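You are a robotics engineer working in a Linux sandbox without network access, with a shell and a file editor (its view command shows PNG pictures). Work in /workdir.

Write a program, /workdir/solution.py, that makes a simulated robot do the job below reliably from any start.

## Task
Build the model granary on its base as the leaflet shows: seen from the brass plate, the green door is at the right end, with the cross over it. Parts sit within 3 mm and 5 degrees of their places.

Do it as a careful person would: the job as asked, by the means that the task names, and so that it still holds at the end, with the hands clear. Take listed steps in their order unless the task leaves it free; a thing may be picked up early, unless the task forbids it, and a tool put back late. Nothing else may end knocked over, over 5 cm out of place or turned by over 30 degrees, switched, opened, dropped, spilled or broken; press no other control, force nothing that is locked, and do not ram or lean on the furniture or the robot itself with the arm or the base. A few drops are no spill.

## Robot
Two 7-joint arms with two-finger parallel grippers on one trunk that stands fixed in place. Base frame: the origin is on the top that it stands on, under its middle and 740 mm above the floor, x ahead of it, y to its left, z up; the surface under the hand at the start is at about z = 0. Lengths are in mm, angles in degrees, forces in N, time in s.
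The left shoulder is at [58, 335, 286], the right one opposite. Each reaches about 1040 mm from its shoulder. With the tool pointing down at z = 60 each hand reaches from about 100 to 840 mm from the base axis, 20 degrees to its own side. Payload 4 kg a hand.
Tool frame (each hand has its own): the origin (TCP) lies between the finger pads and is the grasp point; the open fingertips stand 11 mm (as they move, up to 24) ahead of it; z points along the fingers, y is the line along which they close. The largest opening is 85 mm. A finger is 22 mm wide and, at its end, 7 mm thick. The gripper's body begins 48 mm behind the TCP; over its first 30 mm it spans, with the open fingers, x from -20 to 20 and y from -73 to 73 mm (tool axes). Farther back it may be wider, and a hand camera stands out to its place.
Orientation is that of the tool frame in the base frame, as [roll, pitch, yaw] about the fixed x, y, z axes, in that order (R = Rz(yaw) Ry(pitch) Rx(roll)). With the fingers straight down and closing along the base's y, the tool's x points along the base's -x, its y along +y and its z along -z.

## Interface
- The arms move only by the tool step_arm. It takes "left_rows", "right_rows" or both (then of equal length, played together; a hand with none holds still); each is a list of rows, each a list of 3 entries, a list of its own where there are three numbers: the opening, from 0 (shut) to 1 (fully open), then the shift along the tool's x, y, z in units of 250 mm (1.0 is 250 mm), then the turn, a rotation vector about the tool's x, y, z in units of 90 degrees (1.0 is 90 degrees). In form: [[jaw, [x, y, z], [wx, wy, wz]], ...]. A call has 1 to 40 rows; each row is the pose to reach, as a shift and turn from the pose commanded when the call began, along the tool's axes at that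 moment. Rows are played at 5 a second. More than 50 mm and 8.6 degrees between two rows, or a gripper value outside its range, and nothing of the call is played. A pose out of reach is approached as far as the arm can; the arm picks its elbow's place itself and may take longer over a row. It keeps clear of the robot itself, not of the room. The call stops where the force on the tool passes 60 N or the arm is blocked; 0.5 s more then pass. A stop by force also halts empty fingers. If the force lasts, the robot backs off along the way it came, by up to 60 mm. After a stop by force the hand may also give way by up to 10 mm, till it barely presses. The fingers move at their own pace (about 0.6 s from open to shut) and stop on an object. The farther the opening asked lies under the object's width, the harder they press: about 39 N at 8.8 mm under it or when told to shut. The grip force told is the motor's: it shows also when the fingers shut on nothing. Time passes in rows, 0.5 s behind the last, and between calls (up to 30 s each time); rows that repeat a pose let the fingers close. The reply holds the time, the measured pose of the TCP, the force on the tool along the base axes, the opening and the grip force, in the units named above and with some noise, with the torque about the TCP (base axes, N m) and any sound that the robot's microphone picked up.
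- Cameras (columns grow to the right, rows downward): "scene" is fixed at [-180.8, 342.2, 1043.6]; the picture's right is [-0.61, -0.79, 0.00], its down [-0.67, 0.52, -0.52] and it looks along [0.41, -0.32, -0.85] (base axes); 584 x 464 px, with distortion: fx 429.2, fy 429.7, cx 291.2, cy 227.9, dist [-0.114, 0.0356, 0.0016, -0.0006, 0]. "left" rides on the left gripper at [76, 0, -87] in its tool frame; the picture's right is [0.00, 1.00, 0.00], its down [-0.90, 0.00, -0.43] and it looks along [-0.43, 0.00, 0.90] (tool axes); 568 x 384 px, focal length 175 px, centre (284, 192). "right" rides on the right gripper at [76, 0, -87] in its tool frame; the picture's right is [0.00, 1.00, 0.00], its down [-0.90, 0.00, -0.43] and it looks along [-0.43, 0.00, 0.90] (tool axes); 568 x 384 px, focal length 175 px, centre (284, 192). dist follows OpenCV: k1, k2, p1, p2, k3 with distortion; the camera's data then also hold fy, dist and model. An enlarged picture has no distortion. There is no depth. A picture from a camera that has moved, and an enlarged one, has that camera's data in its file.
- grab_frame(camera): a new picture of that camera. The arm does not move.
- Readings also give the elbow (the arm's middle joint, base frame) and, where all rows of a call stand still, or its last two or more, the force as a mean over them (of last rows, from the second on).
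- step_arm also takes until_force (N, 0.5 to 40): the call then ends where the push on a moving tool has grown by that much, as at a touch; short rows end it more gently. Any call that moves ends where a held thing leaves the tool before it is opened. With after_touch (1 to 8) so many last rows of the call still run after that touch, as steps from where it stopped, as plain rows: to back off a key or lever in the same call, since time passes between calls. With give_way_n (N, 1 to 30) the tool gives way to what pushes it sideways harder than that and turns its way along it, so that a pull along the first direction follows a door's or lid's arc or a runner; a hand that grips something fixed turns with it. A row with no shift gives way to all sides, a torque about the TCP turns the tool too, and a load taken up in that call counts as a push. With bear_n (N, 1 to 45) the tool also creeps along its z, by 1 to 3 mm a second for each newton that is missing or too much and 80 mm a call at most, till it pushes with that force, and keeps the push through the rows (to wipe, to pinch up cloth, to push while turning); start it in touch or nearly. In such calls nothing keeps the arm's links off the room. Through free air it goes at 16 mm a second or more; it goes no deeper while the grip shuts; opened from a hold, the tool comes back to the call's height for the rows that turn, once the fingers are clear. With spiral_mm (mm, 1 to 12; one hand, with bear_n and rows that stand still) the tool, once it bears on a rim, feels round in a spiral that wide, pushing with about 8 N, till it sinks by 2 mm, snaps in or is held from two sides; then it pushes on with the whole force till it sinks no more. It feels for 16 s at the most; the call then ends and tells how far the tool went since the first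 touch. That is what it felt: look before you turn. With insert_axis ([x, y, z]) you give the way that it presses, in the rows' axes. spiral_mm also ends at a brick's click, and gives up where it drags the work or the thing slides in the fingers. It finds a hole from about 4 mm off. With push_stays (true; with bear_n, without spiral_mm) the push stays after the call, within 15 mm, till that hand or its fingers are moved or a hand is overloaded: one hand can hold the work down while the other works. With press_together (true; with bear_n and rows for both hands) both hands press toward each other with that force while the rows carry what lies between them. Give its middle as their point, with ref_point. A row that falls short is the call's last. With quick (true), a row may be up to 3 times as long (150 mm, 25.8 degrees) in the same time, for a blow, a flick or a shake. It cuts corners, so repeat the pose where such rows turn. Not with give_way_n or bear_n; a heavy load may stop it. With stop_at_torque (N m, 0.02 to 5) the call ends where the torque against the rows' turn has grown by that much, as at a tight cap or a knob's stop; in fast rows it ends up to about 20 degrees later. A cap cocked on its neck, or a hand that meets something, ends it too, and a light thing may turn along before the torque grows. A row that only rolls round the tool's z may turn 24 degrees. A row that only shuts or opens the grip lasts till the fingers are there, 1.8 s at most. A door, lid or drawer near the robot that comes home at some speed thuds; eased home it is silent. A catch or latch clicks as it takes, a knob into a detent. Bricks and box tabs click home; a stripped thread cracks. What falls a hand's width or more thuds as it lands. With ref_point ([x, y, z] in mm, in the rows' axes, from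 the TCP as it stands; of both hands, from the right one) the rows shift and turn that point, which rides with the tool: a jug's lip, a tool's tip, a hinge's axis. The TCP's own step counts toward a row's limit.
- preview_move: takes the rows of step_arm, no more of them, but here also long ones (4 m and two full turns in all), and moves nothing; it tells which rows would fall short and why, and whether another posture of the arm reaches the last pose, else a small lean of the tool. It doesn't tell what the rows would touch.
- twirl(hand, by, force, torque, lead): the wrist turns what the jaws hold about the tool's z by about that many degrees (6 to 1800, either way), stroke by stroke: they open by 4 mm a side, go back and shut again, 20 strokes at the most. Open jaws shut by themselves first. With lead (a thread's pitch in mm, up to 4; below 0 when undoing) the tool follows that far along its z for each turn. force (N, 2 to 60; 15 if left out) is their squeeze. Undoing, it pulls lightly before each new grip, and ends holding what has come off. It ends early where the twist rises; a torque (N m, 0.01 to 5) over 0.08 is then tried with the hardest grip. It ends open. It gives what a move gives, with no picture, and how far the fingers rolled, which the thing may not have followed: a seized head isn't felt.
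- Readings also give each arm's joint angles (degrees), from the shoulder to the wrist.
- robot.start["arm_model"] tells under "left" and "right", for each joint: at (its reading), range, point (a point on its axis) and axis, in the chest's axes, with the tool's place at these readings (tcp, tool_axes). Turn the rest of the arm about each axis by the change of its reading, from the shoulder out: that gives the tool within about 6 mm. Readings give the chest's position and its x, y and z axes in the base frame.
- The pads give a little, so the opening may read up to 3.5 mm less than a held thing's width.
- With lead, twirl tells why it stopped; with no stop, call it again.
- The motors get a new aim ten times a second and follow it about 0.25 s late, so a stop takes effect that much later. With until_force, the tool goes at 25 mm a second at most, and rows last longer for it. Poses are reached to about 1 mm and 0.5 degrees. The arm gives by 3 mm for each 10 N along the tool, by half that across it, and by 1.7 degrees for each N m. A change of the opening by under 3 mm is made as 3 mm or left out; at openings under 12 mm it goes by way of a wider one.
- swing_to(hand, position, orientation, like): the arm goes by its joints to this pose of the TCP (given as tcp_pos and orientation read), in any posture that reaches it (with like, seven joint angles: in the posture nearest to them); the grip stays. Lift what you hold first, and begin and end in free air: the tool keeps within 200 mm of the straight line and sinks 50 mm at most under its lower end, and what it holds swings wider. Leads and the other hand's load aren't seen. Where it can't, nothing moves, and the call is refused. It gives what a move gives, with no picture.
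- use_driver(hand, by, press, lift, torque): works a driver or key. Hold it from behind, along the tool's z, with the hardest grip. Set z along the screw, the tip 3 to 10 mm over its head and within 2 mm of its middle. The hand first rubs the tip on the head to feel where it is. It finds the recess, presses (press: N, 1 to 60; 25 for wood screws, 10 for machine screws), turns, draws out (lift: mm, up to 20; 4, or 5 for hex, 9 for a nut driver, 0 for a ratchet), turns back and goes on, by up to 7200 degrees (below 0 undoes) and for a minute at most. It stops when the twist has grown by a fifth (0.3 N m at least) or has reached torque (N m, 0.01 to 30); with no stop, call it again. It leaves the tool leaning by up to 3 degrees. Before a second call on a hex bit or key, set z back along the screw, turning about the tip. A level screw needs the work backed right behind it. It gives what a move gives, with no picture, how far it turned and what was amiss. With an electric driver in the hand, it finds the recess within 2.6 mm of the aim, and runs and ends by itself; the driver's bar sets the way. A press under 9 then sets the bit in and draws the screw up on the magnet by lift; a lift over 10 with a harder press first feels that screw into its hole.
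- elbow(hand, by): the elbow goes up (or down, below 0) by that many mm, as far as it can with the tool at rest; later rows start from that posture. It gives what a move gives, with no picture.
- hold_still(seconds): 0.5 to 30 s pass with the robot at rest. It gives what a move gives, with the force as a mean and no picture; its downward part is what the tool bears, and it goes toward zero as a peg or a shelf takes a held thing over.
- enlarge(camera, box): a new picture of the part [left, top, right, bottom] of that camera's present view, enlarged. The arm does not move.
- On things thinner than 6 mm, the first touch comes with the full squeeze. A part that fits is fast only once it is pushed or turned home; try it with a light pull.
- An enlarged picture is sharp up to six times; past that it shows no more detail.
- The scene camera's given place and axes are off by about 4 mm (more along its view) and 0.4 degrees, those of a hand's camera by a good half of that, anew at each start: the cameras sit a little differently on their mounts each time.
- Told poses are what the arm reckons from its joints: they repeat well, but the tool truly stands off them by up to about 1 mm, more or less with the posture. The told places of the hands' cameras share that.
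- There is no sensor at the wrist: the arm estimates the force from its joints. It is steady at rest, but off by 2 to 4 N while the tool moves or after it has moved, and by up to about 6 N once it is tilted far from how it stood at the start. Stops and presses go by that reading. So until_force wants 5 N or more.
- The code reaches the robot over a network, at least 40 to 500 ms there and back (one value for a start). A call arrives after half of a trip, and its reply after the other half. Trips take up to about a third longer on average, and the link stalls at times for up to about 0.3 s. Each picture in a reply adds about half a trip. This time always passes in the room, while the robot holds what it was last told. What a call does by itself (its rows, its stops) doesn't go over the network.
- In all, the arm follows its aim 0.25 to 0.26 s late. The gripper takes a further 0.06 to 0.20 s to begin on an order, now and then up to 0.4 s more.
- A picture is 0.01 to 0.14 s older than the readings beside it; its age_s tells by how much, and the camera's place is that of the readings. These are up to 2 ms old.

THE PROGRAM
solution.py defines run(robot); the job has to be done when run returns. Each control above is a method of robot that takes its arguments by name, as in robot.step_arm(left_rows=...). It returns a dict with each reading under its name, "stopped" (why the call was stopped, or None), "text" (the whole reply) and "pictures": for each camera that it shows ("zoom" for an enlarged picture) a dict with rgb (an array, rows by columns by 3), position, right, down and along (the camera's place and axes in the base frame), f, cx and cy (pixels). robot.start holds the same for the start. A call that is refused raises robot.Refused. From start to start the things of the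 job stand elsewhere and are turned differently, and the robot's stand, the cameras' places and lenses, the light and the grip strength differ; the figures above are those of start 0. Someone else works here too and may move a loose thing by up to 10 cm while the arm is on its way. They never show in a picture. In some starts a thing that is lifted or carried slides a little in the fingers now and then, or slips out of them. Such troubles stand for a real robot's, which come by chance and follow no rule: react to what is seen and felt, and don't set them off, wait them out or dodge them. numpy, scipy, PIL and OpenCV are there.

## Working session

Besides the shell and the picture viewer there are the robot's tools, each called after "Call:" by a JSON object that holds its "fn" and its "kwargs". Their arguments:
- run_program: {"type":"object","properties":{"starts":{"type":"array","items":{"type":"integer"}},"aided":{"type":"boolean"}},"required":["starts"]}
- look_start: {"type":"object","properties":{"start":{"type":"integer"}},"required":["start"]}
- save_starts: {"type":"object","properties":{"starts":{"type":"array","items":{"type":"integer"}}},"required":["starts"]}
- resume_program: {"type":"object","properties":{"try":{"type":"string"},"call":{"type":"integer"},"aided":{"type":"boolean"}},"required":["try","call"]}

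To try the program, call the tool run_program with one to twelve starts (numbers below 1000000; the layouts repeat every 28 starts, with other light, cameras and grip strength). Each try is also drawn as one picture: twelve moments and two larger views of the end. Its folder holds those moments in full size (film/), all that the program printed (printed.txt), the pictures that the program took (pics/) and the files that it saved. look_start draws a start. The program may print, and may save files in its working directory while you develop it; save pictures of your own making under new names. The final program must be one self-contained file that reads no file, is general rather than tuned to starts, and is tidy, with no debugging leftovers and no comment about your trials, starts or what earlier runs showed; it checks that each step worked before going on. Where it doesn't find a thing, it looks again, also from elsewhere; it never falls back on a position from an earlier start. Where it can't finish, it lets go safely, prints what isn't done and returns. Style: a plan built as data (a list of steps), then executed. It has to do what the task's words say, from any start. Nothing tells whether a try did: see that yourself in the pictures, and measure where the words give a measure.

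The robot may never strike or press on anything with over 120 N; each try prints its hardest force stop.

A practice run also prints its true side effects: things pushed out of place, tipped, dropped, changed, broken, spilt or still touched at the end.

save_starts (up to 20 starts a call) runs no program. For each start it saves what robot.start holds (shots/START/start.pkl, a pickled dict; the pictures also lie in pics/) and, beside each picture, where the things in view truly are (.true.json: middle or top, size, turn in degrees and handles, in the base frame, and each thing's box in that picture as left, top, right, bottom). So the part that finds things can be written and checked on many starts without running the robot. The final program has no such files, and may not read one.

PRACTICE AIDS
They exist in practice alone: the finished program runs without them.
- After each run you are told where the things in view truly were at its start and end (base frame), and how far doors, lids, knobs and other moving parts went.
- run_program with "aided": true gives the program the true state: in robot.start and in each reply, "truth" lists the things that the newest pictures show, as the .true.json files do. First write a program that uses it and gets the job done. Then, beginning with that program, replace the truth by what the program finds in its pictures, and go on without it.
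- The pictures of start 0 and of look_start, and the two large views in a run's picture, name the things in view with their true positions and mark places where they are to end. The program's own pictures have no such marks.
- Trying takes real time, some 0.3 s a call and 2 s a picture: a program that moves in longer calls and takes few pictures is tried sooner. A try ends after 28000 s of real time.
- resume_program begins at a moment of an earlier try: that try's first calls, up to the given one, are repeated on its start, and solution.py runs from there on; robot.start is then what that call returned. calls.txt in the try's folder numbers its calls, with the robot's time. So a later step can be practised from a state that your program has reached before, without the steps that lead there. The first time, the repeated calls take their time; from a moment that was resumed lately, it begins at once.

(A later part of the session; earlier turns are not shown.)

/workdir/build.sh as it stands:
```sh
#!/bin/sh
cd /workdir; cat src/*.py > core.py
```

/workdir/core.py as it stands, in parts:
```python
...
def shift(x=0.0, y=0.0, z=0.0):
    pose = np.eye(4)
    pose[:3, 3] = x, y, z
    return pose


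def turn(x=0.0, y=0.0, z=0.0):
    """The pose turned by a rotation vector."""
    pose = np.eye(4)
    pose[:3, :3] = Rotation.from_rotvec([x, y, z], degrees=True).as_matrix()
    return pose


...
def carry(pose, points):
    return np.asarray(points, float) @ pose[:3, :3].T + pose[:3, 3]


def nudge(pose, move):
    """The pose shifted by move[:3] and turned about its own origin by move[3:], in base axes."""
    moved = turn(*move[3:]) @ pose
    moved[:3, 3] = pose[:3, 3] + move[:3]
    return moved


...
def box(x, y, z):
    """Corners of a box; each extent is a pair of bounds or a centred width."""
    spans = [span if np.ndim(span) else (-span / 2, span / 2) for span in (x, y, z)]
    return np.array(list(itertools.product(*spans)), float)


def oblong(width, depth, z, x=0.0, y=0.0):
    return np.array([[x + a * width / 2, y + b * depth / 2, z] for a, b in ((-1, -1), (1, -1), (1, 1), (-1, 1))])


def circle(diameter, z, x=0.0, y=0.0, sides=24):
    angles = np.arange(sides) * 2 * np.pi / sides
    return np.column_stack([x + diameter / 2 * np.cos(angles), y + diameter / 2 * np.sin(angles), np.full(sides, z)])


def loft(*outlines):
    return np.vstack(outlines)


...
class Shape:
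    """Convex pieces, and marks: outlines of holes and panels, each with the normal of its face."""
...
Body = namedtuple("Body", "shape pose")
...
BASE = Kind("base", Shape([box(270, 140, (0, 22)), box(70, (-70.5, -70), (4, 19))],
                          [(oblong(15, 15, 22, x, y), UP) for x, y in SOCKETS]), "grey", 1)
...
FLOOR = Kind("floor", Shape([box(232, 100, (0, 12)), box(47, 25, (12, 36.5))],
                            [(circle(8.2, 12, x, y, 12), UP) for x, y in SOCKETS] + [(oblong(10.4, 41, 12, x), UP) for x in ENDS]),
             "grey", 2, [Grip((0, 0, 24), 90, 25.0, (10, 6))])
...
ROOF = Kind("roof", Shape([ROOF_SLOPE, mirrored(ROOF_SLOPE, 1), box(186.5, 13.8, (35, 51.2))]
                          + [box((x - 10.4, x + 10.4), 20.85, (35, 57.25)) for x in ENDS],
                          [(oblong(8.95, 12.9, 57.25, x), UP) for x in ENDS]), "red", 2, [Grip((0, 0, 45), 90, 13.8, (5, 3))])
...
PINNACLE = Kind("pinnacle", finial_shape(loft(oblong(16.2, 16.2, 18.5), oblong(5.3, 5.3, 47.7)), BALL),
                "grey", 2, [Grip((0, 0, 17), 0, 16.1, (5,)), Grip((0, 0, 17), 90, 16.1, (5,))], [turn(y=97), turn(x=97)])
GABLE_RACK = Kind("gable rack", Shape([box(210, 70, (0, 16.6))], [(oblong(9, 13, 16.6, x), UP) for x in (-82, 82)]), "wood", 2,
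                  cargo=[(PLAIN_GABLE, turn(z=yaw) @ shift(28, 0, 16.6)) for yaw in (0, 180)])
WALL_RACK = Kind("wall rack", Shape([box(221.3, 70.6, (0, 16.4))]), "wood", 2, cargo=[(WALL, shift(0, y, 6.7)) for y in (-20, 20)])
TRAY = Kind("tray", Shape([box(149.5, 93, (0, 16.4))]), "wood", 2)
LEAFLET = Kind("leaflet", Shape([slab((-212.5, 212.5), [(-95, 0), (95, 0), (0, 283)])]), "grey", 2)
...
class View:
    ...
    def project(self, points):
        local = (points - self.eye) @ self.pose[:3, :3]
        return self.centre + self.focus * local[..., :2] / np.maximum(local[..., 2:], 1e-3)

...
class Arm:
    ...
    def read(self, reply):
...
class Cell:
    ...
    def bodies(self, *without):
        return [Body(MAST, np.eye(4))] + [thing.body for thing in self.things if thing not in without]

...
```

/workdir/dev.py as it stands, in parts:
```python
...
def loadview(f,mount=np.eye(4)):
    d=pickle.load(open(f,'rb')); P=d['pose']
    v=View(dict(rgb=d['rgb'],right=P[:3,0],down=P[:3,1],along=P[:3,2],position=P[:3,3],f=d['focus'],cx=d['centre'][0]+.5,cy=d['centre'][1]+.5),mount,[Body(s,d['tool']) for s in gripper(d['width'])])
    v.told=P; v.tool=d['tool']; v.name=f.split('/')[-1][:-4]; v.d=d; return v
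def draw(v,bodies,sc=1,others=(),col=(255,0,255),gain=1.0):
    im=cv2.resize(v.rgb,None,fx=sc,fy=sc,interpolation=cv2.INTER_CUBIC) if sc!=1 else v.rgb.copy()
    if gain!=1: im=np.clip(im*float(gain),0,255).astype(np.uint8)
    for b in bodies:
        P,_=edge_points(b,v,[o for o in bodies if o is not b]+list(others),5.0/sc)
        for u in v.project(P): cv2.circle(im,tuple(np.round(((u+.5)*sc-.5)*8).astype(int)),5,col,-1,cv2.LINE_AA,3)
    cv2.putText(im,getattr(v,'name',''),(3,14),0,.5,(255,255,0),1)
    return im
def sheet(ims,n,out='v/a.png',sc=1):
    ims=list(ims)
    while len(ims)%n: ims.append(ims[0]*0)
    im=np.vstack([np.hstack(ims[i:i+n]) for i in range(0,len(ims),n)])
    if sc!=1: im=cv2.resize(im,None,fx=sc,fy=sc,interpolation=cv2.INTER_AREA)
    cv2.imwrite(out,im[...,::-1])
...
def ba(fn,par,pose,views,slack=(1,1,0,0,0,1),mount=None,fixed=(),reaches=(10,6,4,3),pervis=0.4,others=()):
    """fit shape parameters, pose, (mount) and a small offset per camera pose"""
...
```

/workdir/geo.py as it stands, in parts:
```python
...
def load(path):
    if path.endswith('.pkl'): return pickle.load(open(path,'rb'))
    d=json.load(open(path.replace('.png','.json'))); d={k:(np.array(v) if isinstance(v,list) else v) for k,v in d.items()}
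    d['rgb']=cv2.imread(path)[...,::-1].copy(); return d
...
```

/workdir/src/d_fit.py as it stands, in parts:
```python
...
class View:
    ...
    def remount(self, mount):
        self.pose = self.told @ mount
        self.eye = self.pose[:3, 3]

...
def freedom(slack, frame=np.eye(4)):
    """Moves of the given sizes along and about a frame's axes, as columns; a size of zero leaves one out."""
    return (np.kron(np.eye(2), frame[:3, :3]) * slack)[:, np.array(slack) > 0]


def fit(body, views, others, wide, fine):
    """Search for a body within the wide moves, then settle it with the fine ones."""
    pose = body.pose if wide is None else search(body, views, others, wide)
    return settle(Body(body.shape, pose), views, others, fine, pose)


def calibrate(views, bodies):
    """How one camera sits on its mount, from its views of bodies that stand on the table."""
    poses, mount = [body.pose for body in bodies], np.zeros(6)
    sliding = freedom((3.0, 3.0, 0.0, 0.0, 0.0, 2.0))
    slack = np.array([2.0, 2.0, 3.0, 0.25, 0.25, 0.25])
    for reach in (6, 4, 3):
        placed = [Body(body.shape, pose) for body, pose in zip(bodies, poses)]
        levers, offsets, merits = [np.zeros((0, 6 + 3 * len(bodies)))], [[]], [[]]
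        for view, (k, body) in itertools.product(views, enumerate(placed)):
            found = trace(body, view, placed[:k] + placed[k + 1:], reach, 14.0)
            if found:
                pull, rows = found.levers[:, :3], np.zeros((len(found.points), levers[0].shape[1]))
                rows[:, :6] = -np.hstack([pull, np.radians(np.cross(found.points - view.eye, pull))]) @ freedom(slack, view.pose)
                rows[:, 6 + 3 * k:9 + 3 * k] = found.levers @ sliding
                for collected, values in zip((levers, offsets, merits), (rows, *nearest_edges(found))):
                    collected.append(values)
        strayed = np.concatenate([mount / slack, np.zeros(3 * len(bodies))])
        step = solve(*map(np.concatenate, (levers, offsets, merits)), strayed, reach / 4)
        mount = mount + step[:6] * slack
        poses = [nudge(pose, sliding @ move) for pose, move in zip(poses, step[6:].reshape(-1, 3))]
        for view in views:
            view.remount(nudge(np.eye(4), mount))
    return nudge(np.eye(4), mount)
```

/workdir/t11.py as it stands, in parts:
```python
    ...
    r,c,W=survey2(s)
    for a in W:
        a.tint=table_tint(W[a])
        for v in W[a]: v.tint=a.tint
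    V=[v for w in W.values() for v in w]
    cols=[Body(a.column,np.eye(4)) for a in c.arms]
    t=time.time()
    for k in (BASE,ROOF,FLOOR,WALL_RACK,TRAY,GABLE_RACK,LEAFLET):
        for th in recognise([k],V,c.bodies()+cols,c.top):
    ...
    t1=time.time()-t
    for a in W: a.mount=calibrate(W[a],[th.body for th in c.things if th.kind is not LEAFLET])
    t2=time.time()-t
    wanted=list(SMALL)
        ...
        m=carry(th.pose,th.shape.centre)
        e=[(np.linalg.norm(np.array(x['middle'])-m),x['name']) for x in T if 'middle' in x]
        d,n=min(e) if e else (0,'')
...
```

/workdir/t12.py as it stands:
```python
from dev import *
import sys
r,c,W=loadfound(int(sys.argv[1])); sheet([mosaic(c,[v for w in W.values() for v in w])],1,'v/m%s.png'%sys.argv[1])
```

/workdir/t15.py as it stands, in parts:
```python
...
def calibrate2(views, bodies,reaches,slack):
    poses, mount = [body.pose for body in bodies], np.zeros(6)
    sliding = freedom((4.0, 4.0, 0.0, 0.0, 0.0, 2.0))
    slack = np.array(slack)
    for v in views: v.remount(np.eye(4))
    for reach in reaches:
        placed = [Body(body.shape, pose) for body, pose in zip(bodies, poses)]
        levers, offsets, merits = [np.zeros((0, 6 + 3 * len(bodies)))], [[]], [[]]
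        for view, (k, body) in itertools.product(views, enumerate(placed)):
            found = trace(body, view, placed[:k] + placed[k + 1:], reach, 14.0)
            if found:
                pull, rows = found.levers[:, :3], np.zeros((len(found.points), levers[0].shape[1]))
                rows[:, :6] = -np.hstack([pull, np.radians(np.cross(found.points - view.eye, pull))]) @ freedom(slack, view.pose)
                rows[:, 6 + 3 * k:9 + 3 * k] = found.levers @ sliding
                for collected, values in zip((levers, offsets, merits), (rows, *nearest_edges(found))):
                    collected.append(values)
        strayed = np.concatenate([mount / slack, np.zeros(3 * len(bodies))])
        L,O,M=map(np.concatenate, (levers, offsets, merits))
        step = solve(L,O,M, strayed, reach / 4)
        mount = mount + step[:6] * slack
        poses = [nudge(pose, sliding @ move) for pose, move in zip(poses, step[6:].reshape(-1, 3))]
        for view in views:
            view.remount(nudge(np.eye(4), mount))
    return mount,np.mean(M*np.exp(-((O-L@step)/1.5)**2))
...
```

```bash
cd /workdir && python - <<'EOF'
s=open('/workdir/src/d_fit.py').read()
s=s.replace('''    sliding = freedom((3.0, 3.0, 0.0, 0.0, 0.0, 2.0))
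    slack = np.array([2.0, 2.0, 3.0, 0.25, 0.25, 0.25])
    for reach in (6, 4, 3):
''','''    sliding = freedom((4.0, 4.0, 0.0, 0.0, 0.0, 2.0))
    slack = np.array([3.0, 3.0, 5.0, 0.3, 0.3, 0.3])
    for reach in (18, 14, 12, 10, 8, 6, 5, 4, 3, 3):
        for view in views:
            view.remount(nudge(np.eye(4), mount))
''').replace('''step[6:].reshape(-1, 3))]
        for view in views:
            view.remount(nudge(np.eye(4), mount))
''','''step[6:].reshape(-1, 3))]
''')
open('/workdir/src/d_fit.py','w').write(s)
s=open('t11.py').read()
s=s.replace("(BASE,ROOF,FLOOR,WALL_RACK,TRAY,GABLE_RACK,LEAFLET)","(BASE,ROOF,FLOOR,WALL_RACK,LEAFLET,TRAY,GABLE_RACK)")
s=s.replace("    for a in W: a.mount=calibrate(W[a],[th.body for th in c.things if th.kind is not LEAFLET])\n","""    for a in W:
        a.mount=calibrate(W[a],[th.body for th in c.things if th.kind is not LEAFLET])
        for v in W[a]: v.remount(a.mount)
    for th in c.things: th.pose=fit(th.body,V,c.bodies(th),freedom((4,4,0,0,0,2)),freedom((3,3,0,0,0,2))).pose
""").replace("'middle'","'centre'").replace("d>3 or","3<d<40 or").replace("<.45",'<.5')
open('t11.py','w').write(s)
EOF
./build.sh; (python t11.py 0 2 7 10 11 13 > /tmp/a.txt &  python t11.py 15 22 23 24 26 27 > /tmp/b.txt; wait); cat /tmp/a.txt /tmp/b.txt | grep -v leaflet
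```

```text
start 0 14.3 26.0 38.1 missing [] [array([ 0.65, -0.27, -1.77, -0.11, -0.02,  0.14]), array([-1.53, -0.46,  0.57, -0.09, -0.02, -0.16])]
   floor        q 0.47 [ 244. -530.   18.] 25 up 1.00 1.4 granary floor
   gable rack   q 0.48 [ 477. -504.    8.] 86 up 1.00 
   plate [array([  0.02, 179.72]), array([  0.79, 282.94])] door [array([   0.4 , 1037.22]), array([ -0.02, 292.27])]
start 2 13.1 22.9 39.0 missing ['pinnacle'] [array([ 1.73, -1.55, -0.73,  0.14, -0.01, -0.07]), array([-0.68, -1.28,  2.92,  0.13, -0.05, -0.03])]
   base         q 0.46 [335. 200.  11.] 78 up 1.00 1.2 granary base
   wall rack    q 0.48 [ 504. -176.    8.] 67 up 1.00 
   tray         q 0.49 [346. 469.   8.] 79 up 1.00 
   gable rack   q 0.41 [ 368. -114.    8.] 71 up 1.00 
   plate [array([ -0.01, 148.38]), array([  0.59, 141.39])] door [array([   0.32, 1569.65]), array([ -0.05, 344.88])]
start 7 11.5 21.2 33.3 missing ['pinnacle'] [array([-0.61, -2.67, -1.97,  0.2 ,  0.53,  0.06]), array([-0.88,  0.58, -0.39,  0.03,  0.04, -0.08])]
   base         q 0.40 [162. 170.  11.] -11 up 1.00 8.8 granary base
   floor        q 0.37 [277. -56.  18.] 92 up 1.00 1.2 granary floor
   wall rack    q 0.39 [ 556. -103.    8.] 90 up 1.00 
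   tray         q 0.34 [258. 486.   8.] 92 up 1.00 
   gable rack   q 0.35 [ 406. -103.    8.] 77 up 1.00 
   capstone     q 0.54 [146. 421.   5.] 0 up 1.00 3.3 pillar capstone
   plate [array([ -0.05, 376.11]), array([  0.84, 276.62])] door [array([   0.38, 2078.18]), array([0., 0.])]
start 10 14.8 26.2 45.5 missing [] [array([ 0.5 , -0.88, -0.9 ,  0.06,  0.  , -0.22]), array([-0.06,  0.16,  0.1 ,  0.39, -0.21, -0.15])]
   base         q 0.48 [ 366. -206.   11.] -80 up 1.00 0.8 granary base
   floor        q 0.44 [ 380. -512.   18.] 100 up 1.00 1.3 granary floor
   wall rack    q 0.48 [ 685. -484.    8.] 102 up 1.00 
   gable rack   q 0.42 [ 523. -493.    8.] 97 up 1.00 
   pillar       q 0.68 [342. -66.  28.] -81 up 0.63 1.1 granary pillar
   plate [array([  0.87, 165.58]), array([-0.02, 25.41])] door [array([  0.48, 917.67]), array([ -0.02, 488.38])]
start 11 11.5 22.9 33.2 missing [] [array([-1.24, -0.54,  2.88,  0.13, -0.05, -0.17]), array([ 0.55, -1.54, -2.9 ,  0.24, -0.  ,  0.1 ])]
   base         q 0.49 [ 279. -259.   11.] 100 up 1.00 0.8 granary base
   floor        q 0.43 [ 249. -543.   18.] 99 up 1.00 1.3 granary floor
   plate [array([ -0.01, 621.2 ]), array([  0.92, 170.82])] door [array([   0.39, 1561.45]), array([ -0.01, 509.13])]
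start 13 12.3 21.1 33.0 missing [] [array([-1.18, -1.29,  1.6 , -0.06,  0.03,  0.21]), array([-1.23, -0.9 , -0.  ,  0.1 ,  0.04, -0.08])]
   floor        q 0.45 [ 212. -439.   18.] 18 up 1.00 1.3 granary floor
   pillar       q 0.61 [332. 161.  11.] 43 up 0.01 2.1 granary pillar
   pillar       q 0.45 [311. 315.  38.] 40 up 1.00 0.7 granary pillar
   plate [array([  0.57, 172.11]), array([  0.02, 103.02])] door [array([  0.35, 667.42]), array([  -0.01, 1504.37])]
start 15 13.6 23.2 33.2 missing [] [array([-0.37,  0.2 ,  4.4 ,  0.16, -0.13,  0.06]), array([-0.05, -0.24,  4.59, -0.08, -0.21,  0.1 ])]
   base         q 0.48 [336.  31.  11.] -95 up 1.00 1.6 granary base
   floor        q 0.49 [ 146. -174.   18.] 0 up 1.00 1.1 granary floor
   wall rack    q 0.47 [ 492. -308.    8.] 84 up 1.00 
   gable rack   q 0.38 [ 401. -233.    8.] 84 up 1.00 
   plate [array([0., 0.]), array([ -0.04, 796.74])] door [array([   0.5 , 1716.35]), array([  0.01, 294.49])]
start 22 16.9 26.8 37.9 missing [] [array([ 1.87, -1.44, -2.55,  0.06, -0.06, -0.06]), array([ 0.47,  0.93, -0.15,  0.19, -0.36, -0.11])]
   tray         q 0.43 [230. -95.   8.] 149 up 1.00 
   gable rack   q 0.45 [ 761. -260.    8.] 149 up 1.00 
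   pillar       q 0.49 [157. 114.  38.] 46 up 1.00 1.5 granary pillar
   pillar       q 0.48 [129. 175.  38.] 25 up 1.00 1.1 granary pillar
   plate [array([  0.  , 528.89]), array([  0.71, 350.93])] door [array([   0.39, 2751.24]), array([0., 0.])]
start 23 13.7 23.1 37.9 missing [] [array([ 1.89,  0.95,  3.65, -0.18,  0.28,  0.  ]), array([-0.25, -0.32, -1.03,  0.06,  0.21, -0.12])]
   roof         q 0.45 [485.  74.  29.] 97 up 1.00 
   floor        q 0.38 [ 123. -516.   18.] 22 up 1.00 1.8 granary floor
   wall rack    q 0.44 [ 590. -554.    8.] 92 up 1.00 
   tray         q 0.49 [270.  37.   8.] 95 up 1.00 
   gable rack   q 0.44 [ 453. -539.    8.] 83 up 1.00 
   pillar       q 0.61 [161.  88.  10.] 4 up -0.07 1.6 granary pillar
   pinnacle     q 0.42 [ 210. -365.   27.] 69 up 1.00 
   plate [array([  0.67, 158.85]), array([  0.  , 275.85])] door [array([  0.47, 903.55]), array([  -0.  , 1040.45])]
start 24 12.3 24.2 33.6 missing [] [array([-1.01,  0.84, -2.57, -0.04, -0.22,  0.13]), array([ 1.15,  0.54,  2.  , -0.04,  0.03,  0.14])]
   base         q 0.47 [578.  47.  11.] -4 up 1.00 0.7 granary base
   floor        q 0.50 [ 776. -202.   18.] 78 up 1.00 1.2 granary floor
   wall rack    q 0.44 [839. 237.   8.] 7 up 1.00 
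   gable rack   q 0.43 [863.  81.   8.] 177 up 1.00 
   pinnacle     q 0.50 [877. 344.  27.] 61 up 1.00 
   plate [array([  0.86, 674.48]), array([ -0.02, 187.22])] door [array([   0.47, 2078.44]), array([0., 0.])]
start 26 13.8 23.8 38.0 missing ['pinnacle'] [array([ 0.55,  0.41, -3.37, -0.01,  0.13, -0.1 ]), array([ 0.37, -1.84, -0.52, -0.21, -0.32, -0.07])]
   base         q 0.44 [ 331. -215.   11.] -81 up 1.00 0.5 granary base
   floor        q 0.46 [ 134. -526.   18.] 129 up 1.00 1.2 granary floor
   wall rack    q 0.39 [ 568. -559.    8.] 82 up 1.00 
   gable rack   q 0.48 [ 437. -476.    8.] 92 up 1.00 
   cross        q 0.52 [ 347. -376.    7.] -40 up -0.07 0.5 roof cross
   plate [array([  0.55, 146.28]), array([0., 0.])] door [array([  0.44, 966.33]), array([  0.02, 552.98])]
start 27 13.1 22.5 38.6 missing [] [array([ 0.03, -2.43, -1.11,  0.13, -0.03,  0.17]), array([ 0.11, -0.31,  4.59,  0.02,  0.01,  0.05])]
   base         q 0.48 [595. -80.  11.] 172 up 1.00 0.6 granary base
   floor        q 0.43 [ 905. -321.   18.] 69 up 1.00 0.9 granary floor
   wall rack    q 0.36 [963. 135.   8.] 178 up 1.00 
   tray         q 0.47 [342. -91.   8.] 174 up 1.00 
   gable rack   q 0.38 [605. 217.   8.] 174 up 1.00 
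   plate [array([ -0.01, 244.52]), array([  0.62, 109.39])] door [array([  -0.01, 1537.6 ]), array([0., 0.])]
```

```bash
cd /workdir && grep -A8 "start 27" /tmp/b.txt | grep leaflet; python t13.py 2 18 121 178 | grep -n pinn; cp v/a.png v/b.png; python t13.py 26 22 480 -575 | grep -n pinn; python t12.py 27
```

```text
14:0.38 pinnacle 0 sc 0.82 [488.6 105.4   0. ] 100 su 0.54 lk 0.70 226
15:0.21 pinnacle 0 sc 0.78 [212.  758.3   0. ] 63 su 0.37 lk 0.58 105
16:0.21 pinnacle 0 sc 0.82 [527.1 195.7   0. ] 36 su 0.37 lk 0.58 193
17:0.21 pinnacle 0 sc 0.88 [537.8 271.2   0. ] 106 su 0.35 lk 0.60 243
18:0.20 pinnacle 0 sc 0.76 [475.4 235.    0. ] 43 su 0.32 lk 0.63 147
14:0.38 pinnacle 1 sc 0.76 [ 371.8 -392.1    7.6] -147 su 0.58 lk 0.65 193
15:0.21 pinnacle 0 sc 0.77 [195.8 331.8   0. ] 74 su 0.36 lk 0.59 223
16:0.21 pinnacle 0 sc 0.86 [ 572.7 -243.3    0. ] 101 su 0.36 lk 0.57 198
17:0.20 pinnacle 0 sc 0.82 [ 174.  -165.6    0. ] 81 su 0.33 lk 0.61 227
```

View /workdir/v/b.png

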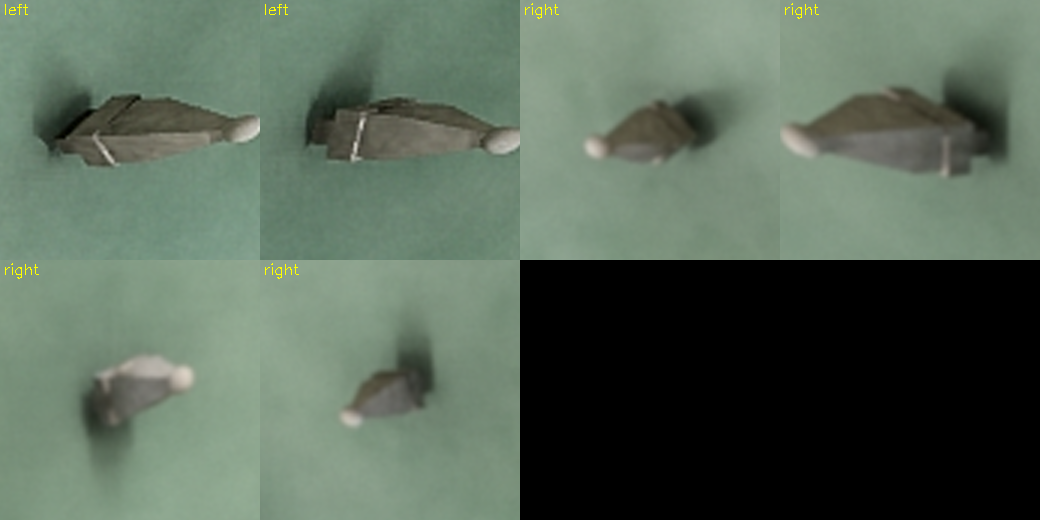

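View /workdir/v/a.png

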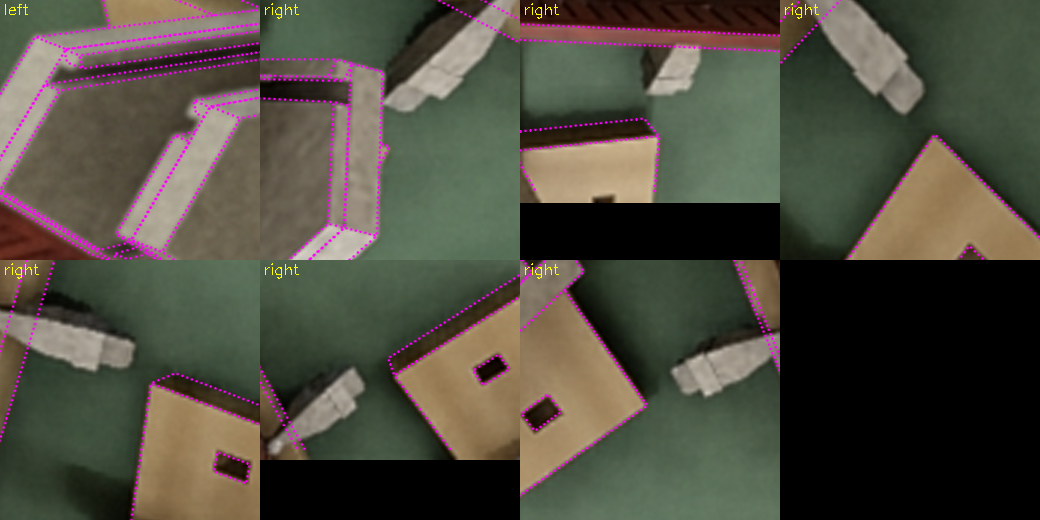

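View /workdir/v/m27.png

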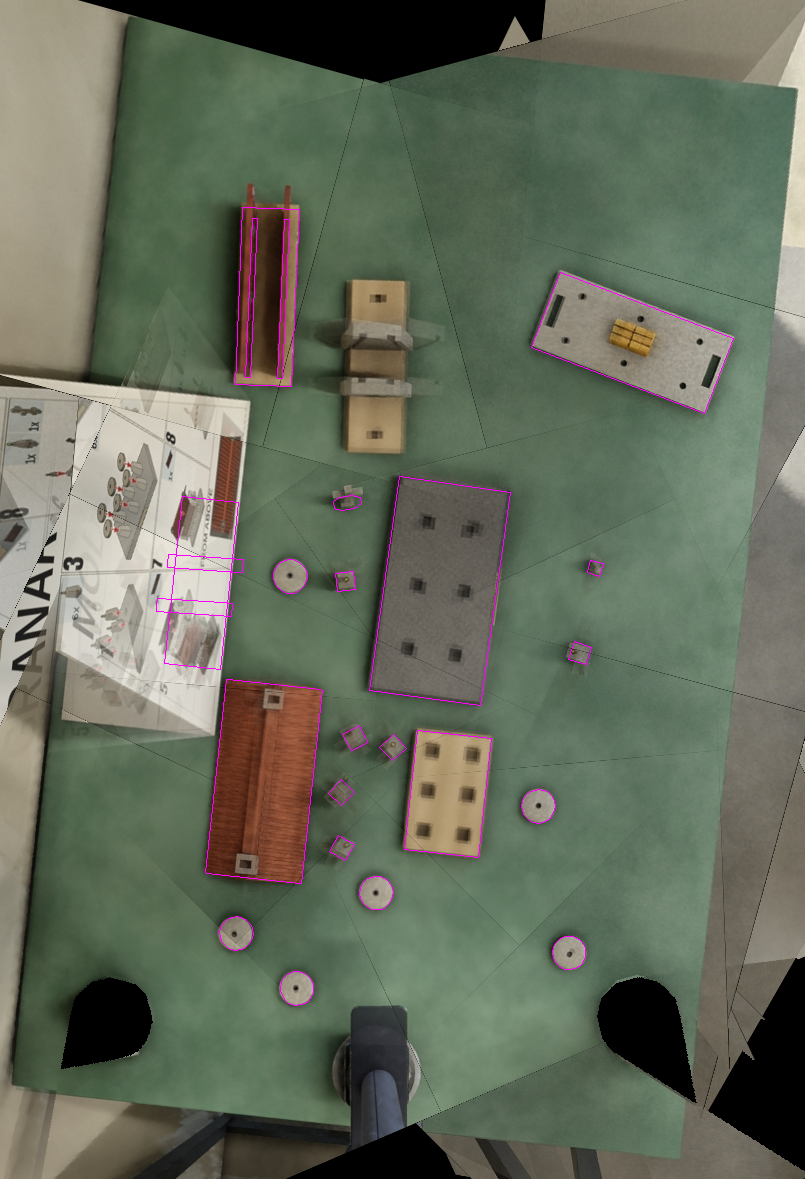

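```bash
cd /workdir && ls runs/012_start0/*.pkl | xargs -n1 basename | tr '\n' ' '; cat m5.py | head -30; python - <<'EOF'
from dev import *
M=pickle.load(open('mountR0.pkl','rb'))
V=[loadview(f,M) for f in sorted(glob.glob('runs/012_start0/pinn*.pkl'))]
P=shift(681.6,-645.2,0)@turn(z=-17)
sheet([draw(v,[Body(PINNACLE.shape,P)]) for v in V],2)
EOF
```

```text
base_0_0.pkl base_0_1.pkl base_0_2.pkl base_1_0.pkl base_1_1.pkl base_1_2.pkl base_2_0.pkl base_2_1.pkl base_2_2.pkl base_3_0.pkl base_3_1.pkl base_3_2.pkl base_4_0.pkl base_4_1.pkl base_4_2.pkl base_5_0.pkl base_5_1.pkl base_5_2.pkl cap_0_0.pkl cap_1_0.pkl cap_2_0.pkl cross_0_0.pkl cross_1_0.pkl cross_2_0.pkl cross_3_0.pkl floor_0_0.pkl floor_0_1.pkl floor_0_2.pkl floor_1_0.pkl floor_1_1.pkl floor_1_2.pkl floor_2_0.pkl floor_2_1.pkl floor_2_2.pkl floor_3_0.pkl floor_3_1.pkl floor_3_2.pkl gab_0_0.pkl gab_0_1.pkl gab_1_0.pkl gab_1_1.pkl gab_2_0.pkl gab_2_1.pkl gab_3_0.pkl gab_3_1.pkl gab_4_0.pkl gab_4_1.pkl leaf_0_0.pkl mast_0_0.pkl mast_1_0.pkl pil_0_0.pkl pil_1_0.pkl pil_3_0.pkl pinn_0_0.pkl pinn_1_0.pkl pinn_2_0.pkl roof_0_0.pkl roof_0_1.pkl roof_0_2.pkl roof_1_0.pkl roof_1_1.pkl roof_1_2.pkl roof_2_0.pkl roof_2_1.pkl roof_2_2.pkl roof_3_0.pkl roof_3_1.pkl roof_3_2.pkl roof_4_0.pkl roof_4_1.pkl roof_4_2.pkl tray_0_0.pkl tray_1_0.pkl wall_0_0.pkl wall_1_0.pkl wall_2_0.pkl wall_3_0.pkl from dev import *
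import json, collections
S=collections.defaultdict(collections.Counter)
for s in range(28):
    seen={}
    for f in glob.glob(f'shots/{s}/pics/*.true.json'):
        for t in json.load(open(f))['things']: S[t['name']][tuple(t['size'])]+=1
for k,v in S.items(): print(k,dict(v))
M=pickle.load(open('mountR0.pkl','rb'));ML=pickle.load(open('mountL0.pkl','rb'))
L=lambda n,M=M:[loadview(f,M) for f in sorted(glob.glob(f'runs/012_start0/{n}_*.pkl'))]
T=L('tray',ML)
print('tray',vtri((T[0],305,19),(T[1],638-568,231)),vtri((T[0],379,315),(T[1],903-568,43)),vtri((T[0],224,357),(T[1],1014-568,203)),vtri((T[0],110,91),(T[1],768-568,337)))
m=L('mast',ML)
print('mast',vtri((m[0],1560-1136,166),(m[1],402,612-384)),vtri((m[0],1470-1136,132),(m[1],395,570-384)),vtri((m[0],1371-1136,327),(m[1],134,664-384)),vtri((m[0],1438-1136,240),(m[1],258,625-384)))
l=L('leaf')[0]; R=L('roof',ML)
print('leaf foot',vonz(l,934-568,426-384,0),vonz(l,649-568,578-384,0), vonz(R[0],362,261,0), vonz(R[6],372,561-384,0),vonz(R[6],545,585-384,0),vonz(R[9],1403-1136,618-384,0),vonz(R[9],1424-1136,708-384,0))
V=L('cap',ML)
def cap(d,d0,h,hole,h2):
    return Shape([loft(circle(d0,0,sides=32),circle(d,h,sides=32),circle(hole,h2,sides=32))],[(circle(hole,h2+.1),UP)])
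par,b,_=ba(cap,dict(d=42,d0=42,h=7.5,hole=7.3,h2=11),shift(346.08,172.3,0),V,slack=(1,1,0,0,0,0),reaches=(10,6,4))
```

View /workdir/v/a.png

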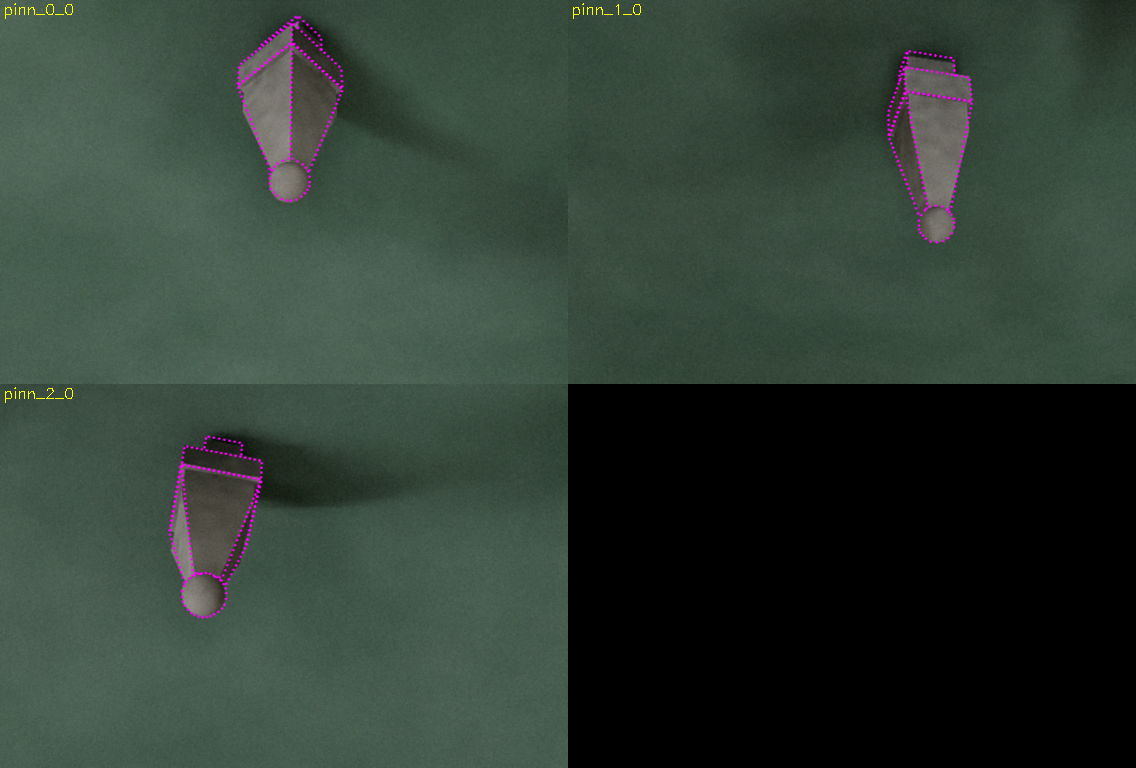

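```bash
cd /workdir && python - <<'EOF'
from dev import *
M=pickle.load(open('mountR0.pkl','rb'))
V=[loadview(f,M) for f in sorted(glob.glob('runs/012_start0/pinn*.pkl'))]
P=shift(681.6,-645.2,0)@turn(z=-17)
def pin(pl,z0,z1,w1,w2,z2,w3,bd,bz,tx,ty):
    ball=loft(*(circle(bd*np.cos(a),bz+bd/2*np.sin(a),sides=12) for a in np.radians(range(-75,76,30))))
    return Shape([box(tx,ty,(0,z0)),box(pl,pl,(z0,z1)),loft(oblong(w1,w1,z1),oblong(w2,w2,z2),oblong(w3,w3,47.0)),ball])
par,b,_=ba(pin,dict(pl=16.1,z0=10.4,z1=18.4,w1=14.3,w2=12.7,z2=28.5,w3=5,bd=8.2,bz=50.2,tx=7.9,ty=11.9),P,V,reaches=(6,4,3))
ims=[]
for v in V:
    u=(v.project(carry(P,[0,0,28]))*2.5).astype(int)
    for B in ([],[b]):
        im=cv2.copyMakeBorder(draw(v,B,sc=2.5,gain=1.8),300,300,300,300,cv2.BORDER_CONSTANT); ims.append(im[u[1]+40:u[1]+590,u[0]+130:u[0]+470])
sheet(ims[0::2]+ims[1::2],3)
EOF
```

```text
{'pl': 16.11, 'z0': 10.15, 'z1': 18.22, 'w1': 14.06, 'w2': 14.13, 'z2': 27.21, 'w3': 4.76, 'bd': 8.18, 'bz': 50.19, 'tx': 7.47, 'ty': 12.23}
pose [ 681.64 -645.24    0.  ] [  0.    0.  -16.9] medres 0.17 view offs rms 0.14
```

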